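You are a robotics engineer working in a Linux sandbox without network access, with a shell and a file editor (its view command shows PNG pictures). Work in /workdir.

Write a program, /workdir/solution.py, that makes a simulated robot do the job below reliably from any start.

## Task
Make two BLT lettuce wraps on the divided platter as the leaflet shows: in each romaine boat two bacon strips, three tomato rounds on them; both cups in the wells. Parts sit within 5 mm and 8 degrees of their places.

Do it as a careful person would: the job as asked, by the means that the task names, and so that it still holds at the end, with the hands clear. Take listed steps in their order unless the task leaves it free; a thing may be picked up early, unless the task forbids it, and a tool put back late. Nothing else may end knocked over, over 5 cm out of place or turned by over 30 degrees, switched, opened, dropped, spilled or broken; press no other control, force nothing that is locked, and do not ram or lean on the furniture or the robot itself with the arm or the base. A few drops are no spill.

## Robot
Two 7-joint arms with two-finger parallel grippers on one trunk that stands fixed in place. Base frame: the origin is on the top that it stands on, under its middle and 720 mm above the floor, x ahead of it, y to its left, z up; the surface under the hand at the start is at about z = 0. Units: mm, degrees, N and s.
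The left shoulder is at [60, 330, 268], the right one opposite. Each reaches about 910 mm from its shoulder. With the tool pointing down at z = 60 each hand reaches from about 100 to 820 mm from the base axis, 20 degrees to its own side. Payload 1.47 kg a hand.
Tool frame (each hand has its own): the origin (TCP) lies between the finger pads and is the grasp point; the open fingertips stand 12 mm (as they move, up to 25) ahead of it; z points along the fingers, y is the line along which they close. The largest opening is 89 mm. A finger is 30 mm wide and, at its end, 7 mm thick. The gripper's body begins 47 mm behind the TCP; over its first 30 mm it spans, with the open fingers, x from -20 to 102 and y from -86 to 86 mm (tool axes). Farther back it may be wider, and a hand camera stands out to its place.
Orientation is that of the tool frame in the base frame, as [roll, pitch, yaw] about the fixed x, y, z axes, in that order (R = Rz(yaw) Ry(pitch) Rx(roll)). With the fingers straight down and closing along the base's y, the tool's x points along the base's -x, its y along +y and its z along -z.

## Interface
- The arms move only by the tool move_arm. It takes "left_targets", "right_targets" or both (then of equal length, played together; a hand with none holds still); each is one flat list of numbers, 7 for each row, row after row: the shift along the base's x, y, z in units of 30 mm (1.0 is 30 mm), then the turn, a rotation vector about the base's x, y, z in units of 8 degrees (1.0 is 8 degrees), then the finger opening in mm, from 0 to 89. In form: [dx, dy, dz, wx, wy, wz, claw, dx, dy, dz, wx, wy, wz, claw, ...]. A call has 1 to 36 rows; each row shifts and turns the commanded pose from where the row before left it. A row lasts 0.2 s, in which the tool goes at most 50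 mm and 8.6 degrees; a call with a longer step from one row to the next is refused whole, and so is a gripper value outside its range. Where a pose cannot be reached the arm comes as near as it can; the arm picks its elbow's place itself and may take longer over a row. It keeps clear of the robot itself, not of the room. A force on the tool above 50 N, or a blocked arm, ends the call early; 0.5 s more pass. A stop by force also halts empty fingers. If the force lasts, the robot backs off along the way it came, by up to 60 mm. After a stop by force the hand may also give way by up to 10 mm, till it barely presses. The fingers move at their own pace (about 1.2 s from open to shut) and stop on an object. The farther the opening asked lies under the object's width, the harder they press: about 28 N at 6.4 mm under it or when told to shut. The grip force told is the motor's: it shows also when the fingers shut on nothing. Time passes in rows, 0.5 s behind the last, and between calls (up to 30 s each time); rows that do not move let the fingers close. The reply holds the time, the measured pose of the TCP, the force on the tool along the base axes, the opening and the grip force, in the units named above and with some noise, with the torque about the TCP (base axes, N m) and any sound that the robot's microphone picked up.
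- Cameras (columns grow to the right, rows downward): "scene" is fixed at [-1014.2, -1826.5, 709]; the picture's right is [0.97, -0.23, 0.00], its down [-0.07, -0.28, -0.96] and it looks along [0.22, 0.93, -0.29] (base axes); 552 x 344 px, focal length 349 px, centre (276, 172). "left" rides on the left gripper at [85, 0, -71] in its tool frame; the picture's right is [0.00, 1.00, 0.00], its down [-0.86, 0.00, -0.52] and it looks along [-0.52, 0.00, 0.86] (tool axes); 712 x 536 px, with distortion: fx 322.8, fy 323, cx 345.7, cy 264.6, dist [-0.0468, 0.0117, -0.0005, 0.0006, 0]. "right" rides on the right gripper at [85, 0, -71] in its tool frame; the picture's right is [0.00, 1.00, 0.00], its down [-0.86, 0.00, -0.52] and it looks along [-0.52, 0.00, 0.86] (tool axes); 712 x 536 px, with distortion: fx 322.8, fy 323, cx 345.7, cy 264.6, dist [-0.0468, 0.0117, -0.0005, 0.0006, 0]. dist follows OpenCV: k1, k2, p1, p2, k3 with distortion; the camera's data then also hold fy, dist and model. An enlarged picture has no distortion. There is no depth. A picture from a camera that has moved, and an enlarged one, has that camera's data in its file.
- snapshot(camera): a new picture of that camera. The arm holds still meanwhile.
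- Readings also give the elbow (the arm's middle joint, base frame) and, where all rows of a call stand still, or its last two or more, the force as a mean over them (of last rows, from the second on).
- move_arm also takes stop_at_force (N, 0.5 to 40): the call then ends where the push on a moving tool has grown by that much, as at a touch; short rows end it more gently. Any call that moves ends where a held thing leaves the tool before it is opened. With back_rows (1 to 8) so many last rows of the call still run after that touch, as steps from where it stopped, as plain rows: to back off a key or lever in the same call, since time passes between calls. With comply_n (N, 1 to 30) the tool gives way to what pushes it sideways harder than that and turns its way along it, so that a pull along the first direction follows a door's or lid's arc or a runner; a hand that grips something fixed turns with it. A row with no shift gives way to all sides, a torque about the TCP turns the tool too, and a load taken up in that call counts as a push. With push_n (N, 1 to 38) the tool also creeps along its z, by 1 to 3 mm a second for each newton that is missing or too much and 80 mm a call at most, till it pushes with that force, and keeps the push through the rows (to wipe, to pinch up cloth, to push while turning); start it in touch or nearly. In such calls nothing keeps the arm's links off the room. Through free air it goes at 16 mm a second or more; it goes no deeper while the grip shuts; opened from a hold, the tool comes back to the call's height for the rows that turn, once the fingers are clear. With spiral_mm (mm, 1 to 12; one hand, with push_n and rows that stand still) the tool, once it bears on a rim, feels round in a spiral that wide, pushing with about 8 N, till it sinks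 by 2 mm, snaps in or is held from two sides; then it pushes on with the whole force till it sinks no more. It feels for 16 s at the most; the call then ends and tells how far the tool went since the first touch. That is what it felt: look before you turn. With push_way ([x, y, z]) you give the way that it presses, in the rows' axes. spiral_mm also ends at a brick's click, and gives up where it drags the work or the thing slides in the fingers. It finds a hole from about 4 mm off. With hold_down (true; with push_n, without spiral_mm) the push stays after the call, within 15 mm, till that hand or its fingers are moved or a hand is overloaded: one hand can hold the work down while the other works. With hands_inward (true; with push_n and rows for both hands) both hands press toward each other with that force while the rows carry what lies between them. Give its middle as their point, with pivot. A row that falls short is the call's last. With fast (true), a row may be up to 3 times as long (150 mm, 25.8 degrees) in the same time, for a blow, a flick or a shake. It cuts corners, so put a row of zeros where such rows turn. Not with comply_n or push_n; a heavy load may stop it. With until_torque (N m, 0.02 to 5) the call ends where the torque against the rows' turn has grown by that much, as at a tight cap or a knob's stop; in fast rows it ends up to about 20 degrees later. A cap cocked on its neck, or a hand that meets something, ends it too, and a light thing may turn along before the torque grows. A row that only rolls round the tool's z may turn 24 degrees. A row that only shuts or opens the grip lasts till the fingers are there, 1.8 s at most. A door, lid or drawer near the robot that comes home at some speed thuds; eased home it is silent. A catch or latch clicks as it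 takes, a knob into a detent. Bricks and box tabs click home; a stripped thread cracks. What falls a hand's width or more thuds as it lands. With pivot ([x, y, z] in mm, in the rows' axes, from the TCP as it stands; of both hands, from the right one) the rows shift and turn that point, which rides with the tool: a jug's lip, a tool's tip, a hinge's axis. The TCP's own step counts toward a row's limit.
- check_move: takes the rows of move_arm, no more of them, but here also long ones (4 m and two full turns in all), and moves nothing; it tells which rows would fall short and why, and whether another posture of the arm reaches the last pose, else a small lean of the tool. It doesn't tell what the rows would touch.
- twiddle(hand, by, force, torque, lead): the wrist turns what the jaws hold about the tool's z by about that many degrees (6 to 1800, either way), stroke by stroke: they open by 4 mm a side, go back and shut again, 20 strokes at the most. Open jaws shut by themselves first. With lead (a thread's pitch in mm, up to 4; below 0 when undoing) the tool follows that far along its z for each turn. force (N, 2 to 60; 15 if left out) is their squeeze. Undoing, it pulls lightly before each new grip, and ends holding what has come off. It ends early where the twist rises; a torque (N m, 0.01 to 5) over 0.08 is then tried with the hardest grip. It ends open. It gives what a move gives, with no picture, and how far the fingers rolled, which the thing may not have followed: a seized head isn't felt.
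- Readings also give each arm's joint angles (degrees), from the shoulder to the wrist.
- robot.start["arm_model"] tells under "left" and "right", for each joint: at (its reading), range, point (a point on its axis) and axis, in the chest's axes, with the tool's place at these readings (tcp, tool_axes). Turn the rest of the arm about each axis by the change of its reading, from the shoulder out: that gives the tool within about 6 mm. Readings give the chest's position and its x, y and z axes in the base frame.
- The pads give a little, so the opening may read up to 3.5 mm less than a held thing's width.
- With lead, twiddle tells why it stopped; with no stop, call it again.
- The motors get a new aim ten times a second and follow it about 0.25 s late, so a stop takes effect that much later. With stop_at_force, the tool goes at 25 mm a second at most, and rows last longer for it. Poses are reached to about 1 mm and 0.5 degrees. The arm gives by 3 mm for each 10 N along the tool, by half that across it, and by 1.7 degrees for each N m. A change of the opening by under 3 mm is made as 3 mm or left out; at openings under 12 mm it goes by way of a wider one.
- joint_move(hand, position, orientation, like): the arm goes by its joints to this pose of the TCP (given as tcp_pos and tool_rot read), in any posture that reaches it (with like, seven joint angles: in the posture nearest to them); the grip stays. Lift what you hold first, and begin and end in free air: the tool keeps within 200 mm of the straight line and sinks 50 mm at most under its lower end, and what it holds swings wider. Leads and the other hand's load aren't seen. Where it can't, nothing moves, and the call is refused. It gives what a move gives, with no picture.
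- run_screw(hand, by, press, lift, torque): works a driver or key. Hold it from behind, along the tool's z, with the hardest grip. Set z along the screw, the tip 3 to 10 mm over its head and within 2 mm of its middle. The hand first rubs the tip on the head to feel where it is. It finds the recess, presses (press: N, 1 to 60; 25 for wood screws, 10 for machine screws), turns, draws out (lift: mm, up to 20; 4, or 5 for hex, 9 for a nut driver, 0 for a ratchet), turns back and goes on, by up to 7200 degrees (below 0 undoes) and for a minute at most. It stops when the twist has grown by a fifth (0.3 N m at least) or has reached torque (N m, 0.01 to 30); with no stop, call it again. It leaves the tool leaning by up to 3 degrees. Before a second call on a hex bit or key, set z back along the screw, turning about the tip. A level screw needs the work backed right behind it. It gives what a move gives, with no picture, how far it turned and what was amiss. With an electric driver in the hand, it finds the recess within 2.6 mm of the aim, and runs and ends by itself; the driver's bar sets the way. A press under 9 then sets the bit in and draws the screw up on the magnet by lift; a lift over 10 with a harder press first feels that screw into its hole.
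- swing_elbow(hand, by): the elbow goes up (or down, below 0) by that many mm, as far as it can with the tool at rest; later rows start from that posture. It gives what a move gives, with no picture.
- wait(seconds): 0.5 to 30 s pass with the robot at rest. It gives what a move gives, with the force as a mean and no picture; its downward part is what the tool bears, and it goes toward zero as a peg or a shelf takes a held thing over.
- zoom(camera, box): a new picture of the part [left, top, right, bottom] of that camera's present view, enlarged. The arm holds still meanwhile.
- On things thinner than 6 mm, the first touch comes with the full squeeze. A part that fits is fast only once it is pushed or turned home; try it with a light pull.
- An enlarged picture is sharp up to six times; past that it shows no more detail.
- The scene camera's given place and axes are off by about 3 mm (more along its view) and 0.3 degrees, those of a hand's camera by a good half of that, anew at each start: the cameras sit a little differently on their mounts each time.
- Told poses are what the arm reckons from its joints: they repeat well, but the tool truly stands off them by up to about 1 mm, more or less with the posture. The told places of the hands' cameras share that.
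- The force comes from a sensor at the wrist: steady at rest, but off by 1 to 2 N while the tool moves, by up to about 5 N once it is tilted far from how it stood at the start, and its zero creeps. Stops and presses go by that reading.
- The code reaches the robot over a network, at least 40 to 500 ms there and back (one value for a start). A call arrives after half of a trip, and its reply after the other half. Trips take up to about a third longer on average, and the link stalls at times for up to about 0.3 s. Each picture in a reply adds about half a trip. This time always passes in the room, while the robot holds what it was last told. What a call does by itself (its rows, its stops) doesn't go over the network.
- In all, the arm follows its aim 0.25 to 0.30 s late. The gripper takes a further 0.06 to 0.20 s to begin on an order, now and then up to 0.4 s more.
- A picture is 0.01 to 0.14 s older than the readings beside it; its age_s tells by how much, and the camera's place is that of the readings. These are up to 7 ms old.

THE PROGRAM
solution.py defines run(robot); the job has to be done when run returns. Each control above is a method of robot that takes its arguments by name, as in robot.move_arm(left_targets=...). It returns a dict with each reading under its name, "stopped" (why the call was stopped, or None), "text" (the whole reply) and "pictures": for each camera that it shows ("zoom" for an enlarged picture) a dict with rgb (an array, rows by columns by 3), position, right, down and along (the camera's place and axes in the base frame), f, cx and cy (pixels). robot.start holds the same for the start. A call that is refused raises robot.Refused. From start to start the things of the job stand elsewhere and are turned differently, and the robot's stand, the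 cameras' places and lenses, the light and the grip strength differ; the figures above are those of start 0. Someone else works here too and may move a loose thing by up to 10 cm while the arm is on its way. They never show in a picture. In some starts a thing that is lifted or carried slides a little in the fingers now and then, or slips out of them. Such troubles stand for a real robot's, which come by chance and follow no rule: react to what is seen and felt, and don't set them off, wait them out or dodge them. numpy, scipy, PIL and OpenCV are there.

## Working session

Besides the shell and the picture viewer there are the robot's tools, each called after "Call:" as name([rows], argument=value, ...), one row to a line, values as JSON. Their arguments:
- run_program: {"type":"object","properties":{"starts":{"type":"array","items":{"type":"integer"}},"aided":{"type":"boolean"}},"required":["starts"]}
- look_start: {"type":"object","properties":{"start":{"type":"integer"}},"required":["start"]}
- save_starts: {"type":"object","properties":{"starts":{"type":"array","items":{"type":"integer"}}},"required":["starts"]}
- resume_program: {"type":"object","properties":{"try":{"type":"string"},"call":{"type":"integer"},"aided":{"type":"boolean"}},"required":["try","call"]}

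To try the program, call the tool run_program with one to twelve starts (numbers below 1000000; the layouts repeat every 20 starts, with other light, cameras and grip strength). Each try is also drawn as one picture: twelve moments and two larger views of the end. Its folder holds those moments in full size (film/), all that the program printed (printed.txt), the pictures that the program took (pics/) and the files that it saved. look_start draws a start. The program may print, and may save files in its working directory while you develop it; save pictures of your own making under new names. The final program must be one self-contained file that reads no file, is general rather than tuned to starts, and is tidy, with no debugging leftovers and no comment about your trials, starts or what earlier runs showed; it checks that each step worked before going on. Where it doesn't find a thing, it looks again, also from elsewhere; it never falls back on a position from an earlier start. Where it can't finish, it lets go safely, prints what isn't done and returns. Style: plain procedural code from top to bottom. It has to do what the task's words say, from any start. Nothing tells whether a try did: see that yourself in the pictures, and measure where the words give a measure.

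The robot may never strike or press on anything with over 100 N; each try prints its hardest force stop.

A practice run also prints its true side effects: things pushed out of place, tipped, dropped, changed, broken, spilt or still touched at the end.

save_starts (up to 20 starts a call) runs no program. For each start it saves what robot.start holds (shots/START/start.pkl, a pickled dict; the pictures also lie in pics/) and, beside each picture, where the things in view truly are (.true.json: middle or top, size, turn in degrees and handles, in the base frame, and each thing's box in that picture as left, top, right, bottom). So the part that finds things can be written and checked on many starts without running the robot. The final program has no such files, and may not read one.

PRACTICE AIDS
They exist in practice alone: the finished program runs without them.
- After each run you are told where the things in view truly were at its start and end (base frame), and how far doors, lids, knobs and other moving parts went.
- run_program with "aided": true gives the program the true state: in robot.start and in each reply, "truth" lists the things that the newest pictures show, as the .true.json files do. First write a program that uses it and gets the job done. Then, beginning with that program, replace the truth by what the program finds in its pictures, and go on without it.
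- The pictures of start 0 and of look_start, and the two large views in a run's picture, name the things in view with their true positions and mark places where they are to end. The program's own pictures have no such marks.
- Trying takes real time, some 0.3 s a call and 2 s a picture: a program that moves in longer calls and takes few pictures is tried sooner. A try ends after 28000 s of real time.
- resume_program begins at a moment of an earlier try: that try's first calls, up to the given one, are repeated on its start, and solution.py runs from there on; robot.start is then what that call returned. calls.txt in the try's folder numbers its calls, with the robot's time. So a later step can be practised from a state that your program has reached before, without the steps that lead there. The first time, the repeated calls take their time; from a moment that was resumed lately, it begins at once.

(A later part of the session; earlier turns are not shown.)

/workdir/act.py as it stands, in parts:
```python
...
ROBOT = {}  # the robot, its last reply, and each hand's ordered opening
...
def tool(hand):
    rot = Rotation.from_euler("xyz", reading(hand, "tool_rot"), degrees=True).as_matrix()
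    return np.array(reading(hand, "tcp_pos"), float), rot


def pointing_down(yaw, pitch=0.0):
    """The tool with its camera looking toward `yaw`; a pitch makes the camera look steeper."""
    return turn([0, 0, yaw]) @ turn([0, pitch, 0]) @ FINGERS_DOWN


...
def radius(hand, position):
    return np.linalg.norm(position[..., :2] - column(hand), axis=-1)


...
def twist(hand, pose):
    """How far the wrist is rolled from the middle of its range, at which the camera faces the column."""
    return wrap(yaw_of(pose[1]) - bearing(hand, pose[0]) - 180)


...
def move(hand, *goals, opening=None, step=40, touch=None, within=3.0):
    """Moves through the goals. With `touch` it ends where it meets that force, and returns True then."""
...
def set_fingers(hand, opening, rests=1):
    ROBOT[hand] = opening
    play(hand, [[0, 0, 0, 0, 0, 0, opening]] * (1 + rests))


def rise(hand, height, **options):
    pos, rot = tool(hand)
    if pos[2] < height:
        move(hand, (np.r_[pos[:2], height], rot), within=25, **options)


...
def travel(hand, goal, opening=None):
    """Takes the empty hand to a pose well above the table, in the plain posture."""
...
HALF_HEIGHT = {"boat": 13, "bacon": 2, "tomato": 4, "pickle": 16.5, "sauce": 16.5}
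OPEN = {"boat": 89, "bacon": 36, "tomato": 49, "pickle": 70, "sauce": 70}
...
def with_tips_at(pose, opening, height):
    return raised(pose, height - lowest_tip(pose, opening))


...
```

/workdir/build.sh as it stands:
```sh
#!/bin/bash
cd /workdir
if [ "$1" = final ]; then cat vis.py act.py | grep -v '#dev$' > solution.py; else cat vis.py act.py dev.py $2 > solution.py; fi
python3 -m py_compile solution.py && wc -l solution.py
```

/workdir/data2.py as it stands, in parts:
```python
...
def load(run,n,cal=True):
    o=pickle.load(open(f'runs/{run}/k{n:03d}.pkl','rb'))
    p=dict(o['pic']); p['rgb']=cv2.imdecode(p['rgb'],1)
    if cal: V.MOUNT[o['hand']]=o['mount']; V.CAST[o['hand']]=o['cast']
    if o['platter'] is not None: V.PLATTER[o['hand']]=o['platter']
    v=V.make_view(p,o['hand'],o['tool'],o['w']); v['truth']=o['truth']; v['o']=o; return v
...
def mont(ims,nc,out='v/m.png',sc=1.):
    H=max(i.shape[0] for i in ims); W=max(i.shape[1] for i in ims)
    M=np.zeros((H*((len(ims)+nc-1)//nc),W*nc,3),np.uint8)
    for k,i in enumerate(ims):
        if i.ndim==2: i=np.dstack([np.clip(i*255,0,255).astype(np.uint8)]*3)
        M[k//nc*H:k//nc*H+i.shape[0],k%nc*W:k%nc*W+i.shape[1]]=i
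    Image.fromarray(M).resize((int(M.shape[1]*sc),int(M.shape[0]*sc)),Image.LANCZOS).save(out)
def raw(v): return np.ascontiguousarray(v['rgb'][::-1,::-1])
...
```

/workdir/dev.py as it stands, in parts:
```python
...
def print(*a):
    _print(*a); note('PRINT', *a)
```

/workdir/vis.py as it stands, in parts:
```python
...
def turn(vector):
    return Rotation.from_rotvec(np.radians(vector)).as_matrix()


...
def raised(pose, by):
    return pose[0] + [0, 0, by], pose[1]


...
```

Call:
resume_program(try="013_start7", call=171)

```text
start 7: the program ran to its end; ended at 376 s after 92 calls; force stops 0; side effects: blt tomato1 broken; picture: runs/015_start7/film.png
truly, at the start (base frame, mm): romaine boat middle [382.0, 459.0, 21.0], turned -90.0 degrees; crisp bacon strip middle [377.0, -195.0, 18.0], turned 0.0 degrees; crisp bacon strip middle [439.0, -195.0, 18.0], turned 0.0 degrees; roma tomato round middle [237.0, -372.0, 12.0], turned 99.0 degrees; roma tomato round middle [319.0, -247.0, 12.0], turned -90.0 degrees; roma tomato round middle [317.0, -301.0, 12.0], turned -90.0 degrees; romaine boat middle [382.0, 337.0, 21.0], turned -90.0 degrees; crisp bacon strip middle [377.0, -335.0, 18.0], turned 0.0 degrees; crisp bacon strip middle [439.0, -335.0, 18.0], turned 0.0 degrees; roma tomato round middle [317.0, -373.0, 12.0], turned -90.0 degrees; roma tomato round middle [226.0, -174.0, 12.0], turned 162.0 degrees; roma tomato round middle [248.0, -307.0, 12.0], turned -139.0 degrees; pickle cup middle [248.0, 273.0, 25.0], turned -90.0 degrees; lettuce wrap leaflet middle [599.0, -16.0, 133.0], turned -89.0 degrees; divided platter middle [335.0, 50.0, 7.0], turned -90.0 degrees; green prep board middle [350.0, 365.0, 4.0],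 turned -90.0 degrees
truly, at the end (base frame, mm): romaine boat middle [335.0, 146.0, 19.0], turned -91.0 degrees; crisp bacon strip middle [337.0, 161.0, 11.0], turned -91.0 degrees; crisp bacon strip middle [339.0, -31.0, 11.0], turned 90.0 degrees; roma tomato round middle [237.0, -372.0, 12.0], turned 99.0 degrees; roma tomato round middle [319.0, -247.0, 12.0], turned -84.0 degrees; roma tomato round middle [317.0, -301.0, 12.0], turned -90.0 degrees; romaine boat middle [335.0, -46.0, 19.0], turned -90.0 degrees; crisp bacon strip middle [337.0, 131.0, 11.0], turned 90.0 degrees; roma tomato round middle [317.0, -373.0, 12.0], turned -90.0 degrees; roma tomato round middle [226.0, -174.0, 12.0], turned 162.0 degrees; roma tomato round middle [248.0, -307.0, 12.0], turned -139.0 degrees; special sauce cup middle [248.0, 398.0, 25.0], turned -90.0 degrees; pickle cup middle [248.0, 273.0, 25.0], turned -90.0 degrees; bacon rack board middle [345.0, -265.0, 8.0], turned -90.0 degrees; green prep board middle [350.0, 365.0, 4.0], turned -90.0 degrees; divided platter middle [335.0, 50.0, 7.0], turned -90.0 degrees
[46, 43, 40, 37, 34] 2.4s 34.8/2.4/z0.6 34.8/2.6/z0.7 34.8/2.1/z0.6 34.8/2.5/z0.6
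[45.9, 42.8, 39.7, 36.6, 33.5] 2.6s 34.0/3.1/z0.5 34.0/3.1/z0.6 34.0/4.0/z0.4 34.0/3.5/z0.4
[43, 40, 37, 34] 1.8s 31.5/15.6/z3.3 36.5/3.2/z0.1 43.5/0.2/z-0.1 31.2/14.8/z0.7
[40, 37, 34] 2.4s 36.5/4.8/z-0.1! 34.8/2.0/z0.7 34.8/1.3/z0.7 34.8/1.4/z0.7
[44, 39, 34] 1.4s 33.6/4.3/z0.9 34.8/2.9/z0.0 34.4/1.5/z0.2 34.4/2.2/z0.2
[47, 45, 43, 41, 39, 37, 35, 34] 2.4s 34.0/2.2/z2.6 34.0/2.5/z2.5 34.0/2.2/z2.3 34.0/2.3/z2.3
[48, 47, 46, 45, 44, 43, 42, 41, 40, 39, 38, 37, 36, 35, 34] 3.6s 32.5/13.0/z-0.1 36.5/1.1/z0.0 34.0/2.0/z0.3 34.0/1.8/z0.4
[34] 1.2s 34.8/1.9/z0.2 34.4/1.4/z0.3 34.4/1.4/z0.4 34.4/1.6/z0.2
[33] 1.5s 31.9/12.4/z1.0 34.0/3.9/z0.5 31.9/2.7/z0.7 31.9/2.2/z0.4
[46, 43, 40, 37, 34] 1.6s 34.4/1.6/z0.7 34.0/1.6/z0.7 34.0/1.0/z0.8 34.0/1.3/z0.8
[45.9, 42.8, 39.7, 36.6, 33.5] 1.6s 34.0/1.9/z1.0 33.6/1.6/z1.2 33.6/1.7/z1.2 33.6/1.4/z1.1
[43, 40, 37, 34] 1.7s 34.0/2.7/z1.0 33.6/1.9/z0.7 33.6/1.3/z0.8 33.6/1.0/z0.7
[40, 37, 34] 1.9s 34.4/1.4/z0.6 34.0/1.2/z0.7 34.0/1.1/z0.7 34.0/1.2/z0.7
[44, 39, 34] 1.4s 34.4/1.4/z0.3 34.0/1.3/z0.5 34.0/0.8/z0.6 34.0/0.8/z0.7
[47, 45, 43, 41, 39, 37, 35, 34] 2.2s 34.0/2.2/z0.8 33.2/1.5/z0.6 33.6/0.9/z0.7 33.6/1.3/z0.5
[48, 47, 46, 45, 44, 43, 42, 41, 40, 39, 38, 37, 36, 35, 34] 4.3s 34.0/0.8/z0.4 34.0/1.7/z0.4 34.0/1.0/z0.6 34.0/1.1/z0.6
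[34] 1.5s 34.4/1.4/z0.4 34.4/1.3/z0.3 34.4/1.3/z0.3 34.4/0.6/z0.3
[33] 2.0s 40.9/0.7/z0.0! 32.9/1.6/z0.7 32.9/1.7/z0.8 32.9/2.3/z0.7
```

```bash
cd /workdir
cat > solution.py <<'E'
import numpy as np, cv2
def run(robot):
    def s(o): return '%.1f/%.1f/z%.1f%s'%(o['right_gripper_width'],o['right_finger_force'],o['right_force'][2],'!' if o['stopped'] else '')
    def seq(ws,n=3):
        o=robot.move_arm(right_targets=[0,0,0,0,0,0,49]); t=o['t']
        o=robot.move_arm(right_targets=[x for w in ws for x in [0,0,0,0,0,0,w]])
        print(ws,'%.1fs'%(o['t']-t),s(o),*[s(robot.wait(seconds=0.5)) for i in range(n)])
    for k in range(4):
        for ws in ([37],[36.5],[36],[35.5],[35]):
            seq(ws,2)
    for j,w in enumerate((34.5,33)):
        robot.move_arm(right_targets=[0,0,0,0,0,0,70])
        o=robot.move_arm(right_targets=[0,0,0.02*(1-2*j),0,0,0,w]); print(s(o))
        ims=[]
        for i in range(22):
            p=robot.snapshot(camera='right'); ims.append(p['pictures']['zoom' if 0 else 'right']['rgb'][250:400,250:450][::-1,::-1])
        print(s(robot.wait(seconds=0.5)))
        np.save('seq%d.npy'%j,np.array(ims))
E
```

```text
(no output)
```

Call:
resume_program(try="013_start7", call=171)

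```text
start 7: the program ran to its end; ended at 367 s after 130 calls; force stops 0; side effects: blt tomato1 is still touched; picture: runs/016_start7/film.png
truly, at the start (base frame, mm): romaine boat middle [382.0, 459.0, 21.0], turned -90.0 degrees; crisp bacon strip middle [377.0, -195.0, 18.0], turned 0.0 degrees; crisp bacon strip middle [439.0, -195.0, 18.0], turned 0.0 degrees; roma tomato round middle [237.0, -372.0, 12.0], turned 99.0 degrees; roma tomato round middle [319.0, -247.0, 12.0], turned -90.0 degrees; roma tomato round middle [317.0, -301.0, 12.0], turned -90.0 degrees; romaine boat middle [382.0, 337.0, 21.0], turned -90.0 degrees; crisp bacon strip middle [377.0, -335.0, 18.0], turned 0.0 degrees; crisp bacon strip middle [439.0, -335.0, 18.0], turned 0.0 degrees; roma tomato round middle [317.0, -373.0, 12.0], turned -90.0 degrees; roma tomato round middle [226.0, -174.0, 12.0], turned 162.0 degrees; roma tomato round middle [248.0, -307.0, 12.0], turned -139.0 degrees; pickle cup middle [248.0, 273.0, 25.0], turned -90.0 degrees; lettuce wrap leaflet middle [599.0, -16.0, 133.0], turned -89.0 degrees; divided platter middle [335.0, 50.0, 7.0], turned -90.0 degrees; green prep board middle [350.0, 365.0, 4.0], turned -90.0 degrees
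truly, at the end (base frame, mm): romaine boat middle [335.0, 146.0, 19.0], turned -91.0 degrees; crisp bacon strip middle [337.0, 161.0, 11.0], turned -91.0 degrees; crisp bacon strip middle [339.0, -31.0, 11.0], turned 90.0 degrees; roma tomato round middle [238.0, -371.0, 12.0], turned 99.0 degrees; roma tomato round middle [320.0, -248.0, 12.0], turned -84.0 degrees; roma tomato round middle [318.0, -300.0, 12.0], turned -90.0 degrees; romaine boat middle [335.0, -46.0, 19.0], turned -90.0 degrees; crisp bacon strip middle [337.0, 131.0, 11.0], turned 90.0 degrees; roma tomato round middle [318.0, -372.0, 12.0], turned -90.0 degrees; roma tomato round middle [227.0, -173.0, 12.0], turned 162.0 degrees; roma tomato round middle [249.0, -306.0, 12.0], turned -139.0 degrees; special sauce cup middle [248.0, 398.0, 25.0], turned -90.0 degrees; pickle cup middle [248.0, 273.0, 25.0], turned -90.0 degrees; bacon rack board middle [346.0, -264.0, 8.0], turned -90.0 degrees; green prep board middle [350.0, 365.0, 4.0], turned -90.0 degrees; divided platter middle [335.0, 50.0, 7.0], turned -90.0 degrees
[37] 1.3s 36.9/1.7/z0.9 36.9/1.0/z1.0 36.9/0.7/z0.9
[36.5] 2.0s 41.2/0.9/z0.1! 36.9/1.3/z0.5 36.9/1.1/z0.4
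[36] 1.2s 36.9/1.9/z1.0 36.5/1.3/z1.0 36.5/1.5/z1.0
[35.5] 1.6s 35.5/2.4/z0.6 35.5/1.9/z0.7 35.5/2.2/z0.6
[35] 1.8s 42.8/0.0/z0.0 34.4/11.7/z0.5 36.9/6.5/z0.8
[37] 1.0s 37.6/1.5/z0.5 37.2/1.3/z0.6 37.2/0.3/z0.6
[36.5] 1.3s 37.2/1.7/z0.5 36.9/1.6/z0.7 36.9/0.8/z0.6
[36] 1.3s 36.9/2.0/z0.5 36.5/1.9/z0.6 36.5/1.5/z0.6
[35.5] 1.8s 34.0/0.0/z-0.2 36.5/1.4/z0.5 35.9/1.7/z0.4
[35] 1.9s 38.0/6.5/z-0.2! 35.5/1.5/z0.3 35.5/2.0/z0.4
[37] 1.2s 37.2/1.9/z0.5 37.2/1.3/z0.7 37.2/1.8/z0.6
[36.5] 1.2s 36.9/1.6/z0.6 36.9/1.3/z0.5 36.9/1.3/z0.5
[36] 1.2s 36.5/1.6/z1.0 36.5/1.4/z1.1 36.5/1.7/z1.2
[35.5] 1.5s 36.5/1.5/z0.7 35.9/1.2/z0.7 35.9/1.6/z0.8
[35] 2.2s 40.1/0.1/z0.0 35.1/2.6/z1.0 34.8/1.8/z1.1
[37] 1.2s 37.2/1.5/z0.6 37.2/0.9/z0.7 37.2/1.5/z0.7
[36.5] 1.4s 36.9/1.6/z0.7 36.9/1.2/z0.9 36.9/0.9/z0.9
[36] 1.2s 36.5/1.9/z0.3 36.5/0.8/z0.6 36.5/1.2/z0.7
[35.5] 1.7s 35.5/1.7/z0.6 35.5/1.7/z0.7 35.5/1.8/z0.7
[35] 1.0s 34.8/4.3/z1.0 34.0/2.7/z1.3 34.0/2.8/z1.2
35.1/2.3/z0.0
35.1/1.5/z0.0
35.9/6.3/z-0.2!
33.6/2.0/z0.3
```

```bash
cd /workdir && tail -60 runs/016_start7/calls.txt | awk '{printf "%s:%s ",$2,substr($4,1,4)}'; echo; python3 -c "
from data2 import *
a=np.load('runs/016_start7/seq0.npy'); b=np.load('runs/016_start7/seq1.npy')
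mont(list(a[:16])+list(b[:22]),8,sc=1.0)
"
```

```text
341.8:wait 342.9:wait 344.1:move 345.8:move 346.9:wait 348.0:wait 349.2:move 350.2:move 351.3:wait 352.4:wait 353.8:move 355.2:move 355.3:snap 355.4:snap 355.6:snap 355.7:snap 355.8:snap 356.0:snap 356.1:snap 356.2:snap 356.4:snap 356.5:snap 356.6:snap 356.8:snap 356.9:snap 357.0:snap 357.2:snap 357.3:snap 357.4:snap 357.6:snap 357.7:snap 357.8:snap 358.0:snap 358.1:snap 359.3:wait 360.7:move 362.9:move 363.0:snap 363.1:snap 363.3:snap 363.4:snap 363.5:snap 363.7:snap 363.9:snap 364.1:snap 364.2:snap 364.3:snap 364.4:snap 364.6:snap 364.7:snap 364.8:snap 365.0:snap 365.1:snap 365.2:snap 365.4:snap 365.5:snap 365.6:snap 365.8:snap 365.9:snap 367.0:wait 
```

View /workdir/v/m.png

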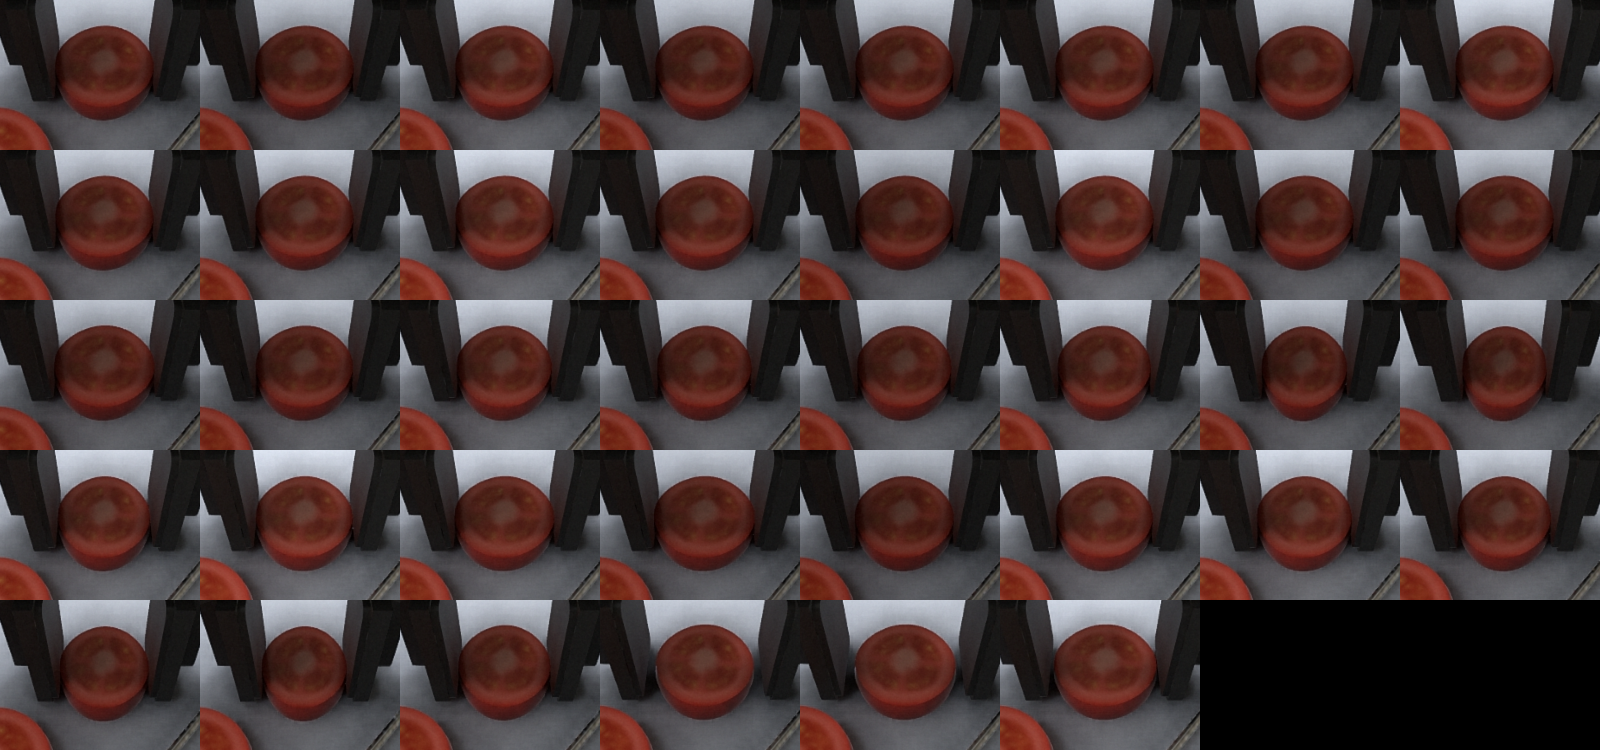

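```bash
cd /workdir && cat > solution.py <<'E'
import numpy as np, cv2
def run(robot):
    def s(o): return '%.1f/%.1f%s'%(o['right_gripper_width'],o['right_finger_force'],'!' if o['stopped'] else '')
    def seq(w0,w):
        o=robot.move_arm(right_targets=[0,0,0,0,0,0,w0]); t=o['t']
        o=robot.move_arm(right_targets=[0,0,0,0,0,0,w])
        return '%.1fs:'%(o['t']-t)+s(o)+','+s(robot.wait(seconds=0.5))
    robot.move_arm(right_targets=[0,0,0.5/30,0,0,0,49])
    for w0,w in ((49,38),(49,37.3),(41.5,38),(41.5,37.3),(41.5,36.6),(60,37.3),(44,37.3)):
        print(w0,w,*[seq(w0,w) for k in range(10)])
E
```

```text
(no output)
```

Call:
resume_program(try="013_start7", call=171)

```text
start 7: the program ran to its end; ended at 513 s after 211 calls; force stops 0; side effects: blt tomato1 is still touched; picture: runs/017_start7/film.png
truly, at the start (base frame, mm): romaine boat middle [382.0, 459.0, 21.0], turned -90.0 degrees; crisp bacon strip middle [377.0, -195.0, 18.0], turned 0.0 degrees; crisp bacon strip middle [439.0, -195.0, 18.0], turned 0.0 degrees; roma tomato round middle [237.0, -372.0, 12.0], turned 99.0 degrees; roma tomato round middle [319.0, -247.0, 12.0], turned -90.0 degrees; roma tomato round middle [317.0, -301.0, 12.0], turned -90.0 degrees; romaine boat middle [382.0, 337.0, 21.0], turned -90.0 degrees; crisp bacon strip middle [377.0, -335.0, 18.0], turned 0.0 degrees; crisp bacon strip middle [439.0, -335.0, 18.0], turned 0.0 degrees; roma tomato round middle [317.0, -373.0, 12.0], turned -90.0 degrees; roma tomato round middle [226.0, -174.0, 12.0], turned 162.0 degrees; roma tomato round middle [248.0, -307.0, 12.0], turned -139.0 degrees; pickle cup middle [248.0, 273.0, 25.0], turned -90.0 degrees; lettuce wrap leaflet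 middle [599.0, -16.0, 133.0], turned -89.0 degrees; divided platter middle [335.0, 50.0, 7.0], turned -90.0 degrees; green prep board middle [350.0, 365.0, 4.0], turned -90.0 degrees
truly, at the end (base frame, mm): romaine boat middle [335.0, 146.0, 19.0], turned -91.0 degrees; crisp bacon strip middle [337.0, 161.0, 11.0], turned -91.0 degrees; crisp bacon strip middle [339.0, -31.0, 11.0], turned 90.0 degrees; roma tomato round middle [237.0, -372.0, 12.0], turned 99.0 degrees; roma tomato round middle [317.0, -243.0, 12.0], turned -84.0 degrees; roma tomato round middle [317.0, -301.0, 12.0], turned -90.0 degrees; romaine boat middle [335.0, -46.0, 19.0], turned -90.0 degrees; crisp bacon strip middle [337.0, 131.0, 11.0], turned 90.0 degrees; roma tomato round middle [317.0, -373.0, 12.0], turned -90.0 degrees; roma tomato round middle [226.0, -174.0, 12.0], turned 162.0 degrees; roma tomato round middle [248.0, -307.0, 12.0], turned -139.0 degrees; special sauce cup middle [248.0, 398.0, 25.0], turned -90.0 degrees; pickle cup middle [248.0, 273.0, 25.0], turned -90.0 degrees; bacon rack board middle [345.0, -265.0, 8.0], turned -90.0 degrees; green prep board middle [350.0, 365.0, 4.0], turned -90.0 degrees; divided platter middle [335.0, 50.0, 7.0], turned -90.0 degrees
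49 38 1.2s:34.8/12.8,39.1/0.0 1.9s:38.4/0.1!,38.4/0.5 2.0s:38.4/0.0!,38.4/0.1 1.8s:38.4/0.0!,38.4/0.2 1.2s:36.9/10.5,38.4/0.6 1.5s:36.9/1.6,36.9/0.6 1.3s:38.4/1.1,38.4/0.7 1.2s:37.2/2.4,36.9/1.0 1.3s:38.0/1.6,38.4/0.3 1.8s:38.4/0.9!,38.4/0.6
49 37.3 1.3s:37.6/0.7,37.6/0.7 1.9s:40.5/1.8!,38.4/0.0 1.4s:36.9/1.6,36.9/0.7 1.0s:37.2/1.9,36.9/1.5 1.4s:36.9/1.4,36.5/1.4 1.4s:36.9/1.0,36.5/1.8 1.0s:37.2/2.3,36.9/1.5 1.8s:45.6/1.2!,40.9/0.1 1.2s:37.6/0.8,37.6/0.4 1.9s:42.4/0.9!,38.0/0.7
41.5 38 1.3s:38.4/0.9,38.4/0.8 1.4s:38.8/0.5,38.8/0.9 1.4s:38.0/0.7,38.0/0.7 1.3s:38.4/0.4,38.4/1.3 1.3s:38.0/1.1,38.0/0.8 1.4s:38.4/0.3,38.4/1.1 1.3s:38.8/0.8,38.8/1.0 1.3s:38.0/0.8,38.0/1.1 1.4s:38.4/0.8,38.8/1.3 1.3s:38.0/1.2,38.0/1.1
41.5 37.3 1.4s:37.6/1.3,37.6/0.8 1.7s:46.4/0.8!,37.6/0.4 1.2s:36.5/1.8,36.5/1.2 1.4s:37.6/0.8,37.6/1.5 1.8s:37.6/0.4!,37.6/0.7 1.7s:46.4/0.2!,37.6/1.2 1.0s:35.1/13.3,37.6/0.9 1.7s:37.6/0.0!,37.6/0.7 1.0s:37.2/1.1,37.2/0.6 1.7s:37.6/0.0!,38.0/0.7
41.5 36.6 1.2s:36.5/2.0,36.5/0.9 1.1s:36.9/1.4,36.9/1.5 1.1s:36.5/1.8,35.9/1.5 1.2s:36.5/2.3,35.9/1.5 1.0s:36.9/1.7,36.9/0.8 1.0s:36.5/1.4,36.5/1.0 1.0s:36.9/1.5,36.9/1.7 1.2s:36.5/1.6,35.9/1.3 1.0s:36.9/1.3,36.9/1.0 1.4s:36.5/1.7,36.5/1.2
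60 37.3 2.1s:40.5/1.7!,38.0/1.3 1.8s:39.5/0.0,37.6/1.1 2.2s:38.0/0.2!,37.6/0.6 1.4s:37.6/0.5,37.6/1.4 1.2s:38.0/1.2,38.0/1.8 1.2s:36.9/2.1,35.9/1.1 1.3s:35.5/12.6,38.4/0.1 1.6s:37.6/1.0,37.6/0.8 1.4s:37.6/0.6,37.6/1.0 1.2s:37.6/0.7,37.6/1.0
44 37.3 1.0s:36.5/5.8,37.6/1.2 1.2s:36.5/1.8,36.5/1.3 1.0s:37.6/1.2,37.6/1.4 1.8s:38.0/1.8!,37.6/1.4 1.0s:36.9/5.8,37.6/1.6 1.8s:40.9/1.0!,38.0/1.8 1.0s:37.2/1.4,37.6/1.4 1.9s:37.6/0.9!,37.6/1.4 1.1s:36.9/7.0,37.6/1.1 1.7s:38.0/1.0!,37.6/1.3
```

```bash
cd /workdir && cat allt.py; python3 - <<'E'
import glob,json,collections
S=collections.defaultdict(collections.Counter)
for f in glob.glob('shots/*/pics/*.true.json'):
    T=json.load(open(f))
    T=T if isinstance(T,list) else T.get('things',T)
    for t in T: S[t['name']][tuple(t['size'])]+=1
for k in S:
    if any(w in k for w in ('bacon strip','tomato','boat','cup')): print(k,S[k].most_common(8))
E
grep -e "grip bacon" -B3 runs/013_start1/log.txt | grep -v seen | cut -c1-120 | sed -n 12,24p; python3 -c "
from data2 import *
ims=[raw(load('013_start1',n))[100:350,200:520] for n in (24,25,42,45,46,47,52,53)]
mont(ims,4,sc=1.2)"
```

```text
import json,pickle,glob,numpy as np
def layout(i):
    T={}
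    for c in ['scene','left','right']:
        for t in json.load(open(f'shots/{i}/pics/000_{c}.true.json'))['things']: T[(t['name'],tuple(t['centre']))]=t
    for f in glob.glob(f'runs/010_start{40+i}/*.pkl'):
        for t in pickle.load(open(f,'rb'))['truth']:
            if not any(k[0]==t['name'] and np.hypot(k[1][0]-t['centre'][0],k[1][1]-t['centre'][1])<5 for k in T): T[(t['name'],tuple(t['centre']))]=t
    return list(T.values())
if __name__=='__main__':
  for i in range(20):
    L=layout(i); s=''
    nt=sum('tomato' in t['name'] for t in L); nc=sum('cup' in t['name'] for t in L)
    for t in L:
        if 'tomato' in t['name'] or 'cup' in t['name']:
            c=t['centre']; r=np.hypot(c[0]-60,abs(c[1])-330)
            if r<200 or t['tilt']: s+=f" {t['name'][:1]}({c[0]:.0f},{c[1]:.0f}) r{r:.0f}"+(f" t{t['tilt']}" if t['tilt'] else '')
    print(i,nt,nc,s)
romaine boat [((92.0, 196.0, 26.0), 120)]
crisp bacon strip [((27.0, 108.0, 4.0), 240)]
roma tomato round [((40.0, 40.0, 8.0), 333)]
special sauce cup [((56.0, 56.0, 33.0), 39)]
pickle cup [((56.0, 56.0, 33.0), 51)]
 180.8 #35 measured bacon [305.4 -142.3 12.4] h164 t3 1.00 | err [-0.6 0.7 0.4] t2
 185.5 #35 ground 9.3 True
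 188.2 #35 grip bacon 25.50 26.50 3.20
--
 229.3 #44 measured bacon [389.4 -294.0 16.1] h90 t2 1.00 | err [-0.6 1.0 -1.9] t0
 232.0 #45 measured bacon [389.3 -293.9 16.0] h90 t2 0.98 | err [-0.7 1.1 -2.0] t0
 235.5 #45 ground 16.2 True
 238.2 #45 grip bacon 25.50 26.00 0.10
 241.2 #45 grip bacon 24.70 25.50 0.70
 244.6 #45 grip bacon 23.90 25.20 3.60
--
 265.7 #51 measured bacon [389.2 -434.4 19.9] h90 t6 1.00 | err [0.2 0.6 1.9] t0
 268.2 #52 measured bacon [389.3 -434.4 19.1] h90 t4 1.00 | err [0.3 0.6 1.1] t0
```

View /workdir/v/m.png

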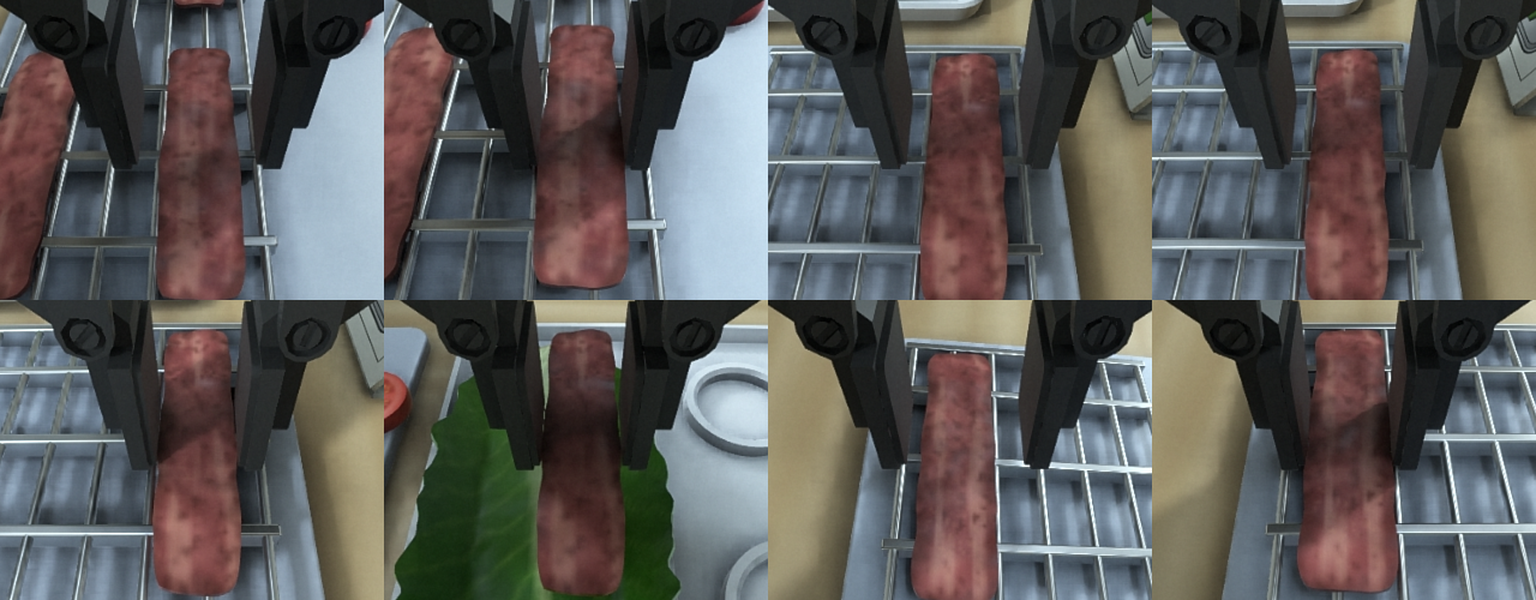

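```bash
cd /workdir && cat > solution.py <<'E'
import numpy as np, cv2, pickle
def run(robot):
    def s(o): return '%.1f %.1f/%.1f%s'%(o['t'],o['right_gripper_width'],o['right_finger_force'],'!' if o['stopped'] else '')
    def pic():
        p=robot.snapshot(camera='right')['pictures']['right']; return p['rgb'][330:470,200:500][::-1,::-1].copy(),p.get('age_s')
    robot.move_arm(right_targets=[0,0,0.5/30,0,0,0,49])
    out=[]
    for w in (41,45,52):
        o=robot.move_arm(right_targets=[0,0,0,0,0,0,w]); out.append((w,[s(o)],[pic()]))
    for j,w in enumerate((38,38,37.3,36.5,36.5,34.5,34.5,32)):
        a=robot.move_arm(right_targets=[0,0,0,0,0,0,89])
        o=robot.move_arm(right_targets=[0,0,0,0,0,0,w],left_targets=[0,0,0.5*(1-2*(j%2)),0,0,0,89])
        ims=[pic() for i in range(20)]
        b=robot.wait(seconds=2)
        print(w,s(a),s(o),s(b)); out.append((w,[s(o)],ims))
    pickle.dump(out,open('tr.pkl','wb'))
E
```

```text
(no output)
```

Call:
resume_program(try="013_start7", call=171)

```text
start 7: the program ran to its end; ended at 329 s after 191 calls; force stops 0; side effects: blt tomato1 broken; blt tomato1 is still touched; picture: runs/018_start7/film.png
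truly, at the start (base frame, mm): romaine boat middle [382.0, 459.0, 21.0], turned -90.0 degrees; crisp bacon strip middle [377.0, -195.0, 18.0], turned 0.0 degrees; crisp bacon strip middle [439.0, -195.0, 18.0], turned 0.0 degrees; roma tomato round middle [237.0, -372.0, 12.0], turned 99.0 degrees; roma tomato round middle [319.0, -247.0, 12.0], turned -90.0 degrees; roma tomato round middle [317.0, -301.0, 12.0], turned -90.0 degrees; romaine boat middle [382.0, 337.0, 21.0], turned -90.0 degrees; crisp bacon strip middle [377.0, -335.0, 18.0], turned 0.0 degrees; crisp bacon strip middle [439.0, -335.0, 18.0], turned 0.0 degrees; roma tomato round middle [317.0, -373.0, 12.0], turned -90.0 degrees; roma tomato round middle [226.0, -174.0, 12.0], turned 162.0 degrees; roma tomato round middle [248.0, -307.0, 12.0], turned -139.0 degrees; pickle cup middle [248.0, 273.0, 25.0], turned -90.0 degrees; lettuce wrap leaflet middle [599.0, -16.0, 133.0], turned -89.0 degrees; divided platter middle [335.0, 50.0, 7.0], turned -90.0 degrees; green prep board middle [350.0, 365.0, 4.0], turned -90.0 degrees
truly, at the end (base frame, mm): romaine boat middle [335.0, 146.0, 19.0], turned -91.0 degrees; crisp bacon strip middle [337.0, 161.0, 11.0], turned -91.0 degrees; crisp bacon strip middle [339.0, -31.0, 11.0], turned 90.0 degrees; roma tomato round middle [239.0, -369.0, 12.0], turned 99.0 degrees; roma tomato round middle [320.0, -248.0, 12.0], turned -84.0 degrees; roma tomato round middle [319.0, -299.0, 12.0], turned -90.0 degrees; romaine boat middle [335.0, -46.0, 19.0], turned -90.0 degrees; crisp bacon strip middle [337.0, 131.0, 11.0], turned 90.0 degrees; roma tomato round middle [319.0, -371.0, 12.0], turned -90.0 degrees; roma tomato round middle [228.0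, -172.0, 12.0], turned 162.0 degrees; roma tomato round middle [250.0, -305.0, 12.0], turned -139.0 degrees; special sauce cup middle [248.0, 398.0, 25.0], turned -90.0 degrees; pickle cup middle [248.0, 273.0, 25.0], turned -90.0 degrees; bacon rack board middle [347.0, -263.0, 8.0], turned -90.0 degrees; green prep board middle [350.0, 365.0, 4.0], turned -90.0 degrees; divided platter middle [335.0, 50.0, 7.0], turned -90.0 degrees
38 262.9 88.7/0.0 264.2 38.4/1.2 269.7 38.0/0.6
38 271.3 88.7/0.1 272.6 37.6/5.3 277.9 38.4/0.5
37.3 279.5 88.3/0.2 280.9 37.6/3.7 286.2 38.0/0.5
36.5 287.9 88.7/0.0 289.2 36.9/4.7 294.5 36.9/0.7
36.5 296.1 88.7/0.1 297.4 36.9/3.1 302.8 35.9/1.0
34.5 304.6 88.7/0.0 306.3 34.0/4.4 311.7 33.6/2.8
34.5 313.3 88.7/0.0 314.7 36.5/4.2 320.0 35.1/1.9
32 321.9 88.7/0.1 323.2 34.8/9.8 328.8 32.9/2.0
```

```bash
cd /workdir && python3 - <<'E'
import pickle,numpy as np
from data2 import mont
T=pickle.load(open('runs/018_start7/tr.pkl','rb'))
mont([T[0][2][0][0],T[1][2][0][0],T[2][2][0][0],T[3][2][5][0]],2,sc=2)
def gap(im,row=70):
    g=im[row-3:row+4].astype(float).mean((0,2)); 
    # outer edges of the dark fingers
    thr=(np.percentile(g,5)+np.percentile(g,90))/2
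    d=np.where(g<thr)[0]; a,b=d[0],d[-1]
    if a==0 or b==len(g)-1: return np.nan
    return (b+(thr-g[b])/(g[b+1]-g[b]))-(a-(thr-g[a])/(g[a-1]-g[a]))
for row in (20,70):
    c=[gap(t[2][0][0],row) for t in T[:3]]; print(c)
    k=np.polyfit(c,[float(t[1][0].split()[1].split('/')[0]) for t in T[:3]],1)
    for t in T[3:]: print(t[0],t[1],' '.join('%.1f'%np.polyval(k,gap(i,row)) for i,a in t[2]))
E
```

```text
[nan, nan, nan]
 ** On entry to DLASCL parameter number  4 had an illegal value
 ** On entry to DLASCL parameter number  4 had an illegal value
 ** On entry to DLASCL parameter number  4 had an illegal value
 ** On entry to DLASCL parameter number  4 had an illegal value
 ** On entry to DLASCL parameter number  5 had an illegal value
 ** On entry to DLASCL parameter number  4 had an illegal valueTraceback (most recent call last):
  File "<stdin>", line 14, in <module>
    c, resids, rank, s = lstsq(lhs, rhs, rcond)
                         ~~~~~^^^^^^^^^^^^^^^^^
    x, resids, rank, s = _umath_linalg.lstsq(a, b, rcond,
                         ~~~~~~~~~~~~~~~~~~~^^^^^^^^^^^^^
                                             signature=signature)
                                             ^^^^^^^^^^^^^^^^^^^^
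    raise LinAlgError("SVD did not converge in Linear Least Squares")
numpy.linalg.LinAlgError: SVD did not converge in Linear Least Squares
```

View /workdir/v/m.png

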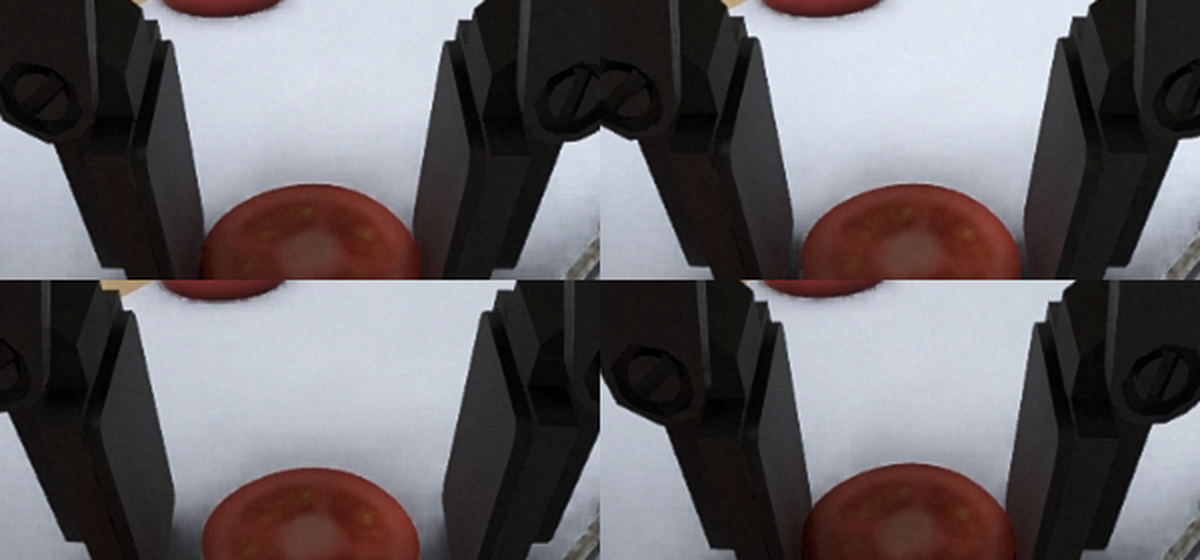

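```bash
cd /workdir && python3 - <<'E'
import pickle,numpy as np
T=pickle.load(open('runs/018_start7/tr.pkl','rb'))
def gap(im,row=65):
    g=im[row-4:row+5].astype(float).mean((0,2))[60:250]
    return np.clip((g-80)/(0.85*g[90:100].mean()-80),0,1).sum()
c=[gap(t[2][0][0]) for t in T[:3]]; print(c,[t[1] for t in T[:3]])
k=np.polyfit(c,[float(t[1][0].split()[1].split('/')[0]) for t in T[:3]],1)
for t in T[3:]: print(t[0],t[1],' '.join('%.1f'%np.polyval(k,gap(i)) for i,a in t[2]))
E
```

```text
[np.float64(119.49043699310012), np.float64(131.16231269881317), np.float64(151.42502175485683)] [['258.9 40.9/0.1'], ['260.0 44.8/0.1'], ['261.4 52.1/0.2']]
38 ['264.2 38.4/1.2'] 38.3 38.1 38.0 37.9 37.9 37.9 37.9 37.9 37.9 37.9 37.9 37.9 37.9 37.9 37.9 37.9 37.9 37.9 37.9 37.9
38 ['272.6 37.6/5.3'] 37.0 35.1 33.1 37.6 41.8 41.8 41.6 38.2 38.1 38.1 38.2 38.1 38.2 38.1 38.1 38.2 38.1 38.2 38.1 38.2
37.3 ['280.9 37.6/3.7'] 37.3 36.0 33.9 37.4 46.3 46.4 39.3 38.0 37.9 37.8 37.9 37.9 37.8 37.9 37.9 37.9 37.8 37.9 37.9 37.9
36.5 ['289.2 36.9/4.7'] 36.5 35.8 34.3 31.8 31.0 35.6 37.6 37.5 37.5 37.7 37.9 37.9 36.8 36.0 34.5 32.0 34.9 44.6 46.2 45.7
36.5 ['297.4 36.9/3.1'] 36.6 36.3 36.0 36.0 35.9 35.9 35.9 35.9 35.8 35.9 35.8 35.8 35.8 35.8 35.8 35.8 35.8 35.8 35.9 35.9
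34.5 ['306.3 34.0/4.4'] 33.8 33.5 33.3 33.2 33.1 33.1 33.1 33.2 33.1 33.1 33.1 33.1 33.1 33.2 33.1 33.1 33.2 33.1 33.1 33.1
34.5 ['314.7 36.5/4.2'] 35.8 35.5 34.8 34.5 34.5 33.2 30.8 31.9 40.9 44.0 44.0 38.9 36.6 35.8 35.3 35.0 35.0 34.9 34.8 34.8
32 ['323.2 34.8/9.8'] 33.7 32.3 31.9 29.3 30.7 35.5 35.4 35.4 34.6 33.8 32.4 31.9 31.7 31.8 31.4 32.6 31.5 29.9 32.6 35.7
```

```bash
cd /workdir
cat > exg.py <<'E'

def run(robot):
    ROBOT.update(robot=robot, reply=robot.start, left=89, right=89)
    h='right'
    travel(h,(np.array([370.,-350,280]),pointing_down(180,15)))
    T=robot.snapshot(camera=h)['truth']
    def s(o): return '%.1f/%.1f%s'%(o['right_gripper_width'],o['right_finger_force'],'!' if o['stopped'] else '')
    def out(*a): open('log.txt','a').write(' '.join(map(str,a))+'\n')
    def seq(w0,w):
        o=robot.move_arm(right_targets=[0,0,0,0,0,0,w0]); t=o['t']
        o=robot.move_arm(right_targets=[0,0,0,0,0,0,w]); b=robot.wait(seconds=0.5)
        ROBOT['reply']=b; ROBOT[h]=w
        return '%.1fs:'%(o['t']-t)+s(o)+','+s(b)
    B=[t for t in T if t['name']=='crisp bacon strip']
    M=[t for t in T if t['name']=='roma tomato round' and t['tilt']<3 and radius(h,np.array(t['centre']))>205]
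    jobs=[('bacon',t,c) for t,c in zip(B,[(36,25.5),(30,25.5),(31,25.0),(30,26.2)])]+[('tomato',t,c) for t,c in zip(M,[(41.5,38),(41.5,36.6),(41,37.6),(43,38),(42,38.5)])]
    for kind,t,(w0,w) in jobs:
      try:
        c=np.array(t['centre'],float)
        if kind=='bacon': yaw=min((t['yaw']+90,t['yaw']+270),key=lambda y:abs(twist(h,(c,pointing_down(y)))))
        else:
            O=[np.array(o['centre'][:2]) for o in T if o is not t and o['name'] in('roma tomato round','crisp bacon strip')]
            yaw=max(range(120,241,10),key=lambda y:min(np.linalg.norm(o-c[:2]-sg*30*turn([0,0,y])[:2,1]) for o in O for sg in(1,-1)))
        g=(c,pointing_down(yaw)); z0=c[2]-HALF_HEIGHT[kind]
        travel(h,with_tips_at(g,OPEN[kind],90),opening=OPEN[kind])
        move(h,with_tips_at(g,OPEN[kind],z0+12),step=15)
        move(h,with_tips_at(g,OPEN[kind],z0-3),step=1,touch=2)
        move(h,raised(tool(h),1.4))
        out(kind,w0,w,*[seq(w0,w) for k in range(11)])
        robot.wait(seconds=2)
        p=tool(h)
        move(h,raised(p,10),step=5); move(h,raised(p,50),(p[0]+[40,60,50],p[1]),raised(p,50),step=30)
        ROBOT['reply']=robot.wait(seconds=8)
        u=min(robot.snapshot(camera=h)['truth'],key=lambda u:np.linalg.norm(c+[0,0,50]-u['centre'])+1000*(u['name']!=t['name']))
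        out('   held',np.round(u['centre']-c-tool(h)[0]+p[0],1),u['tilt'],s(ROBOT['reply']))
        move(h,raised(p,10),raised(p,1),step=8); set_fingers(h,OPEN[kind]); move(h,raised(p,40))
      except Setback as e:
        out('   SETBACK',e); set_fingers(h,OPEN[kind]); rise(h,100)
E
./build.sh exg.py
```

```text
988 solution.py
```

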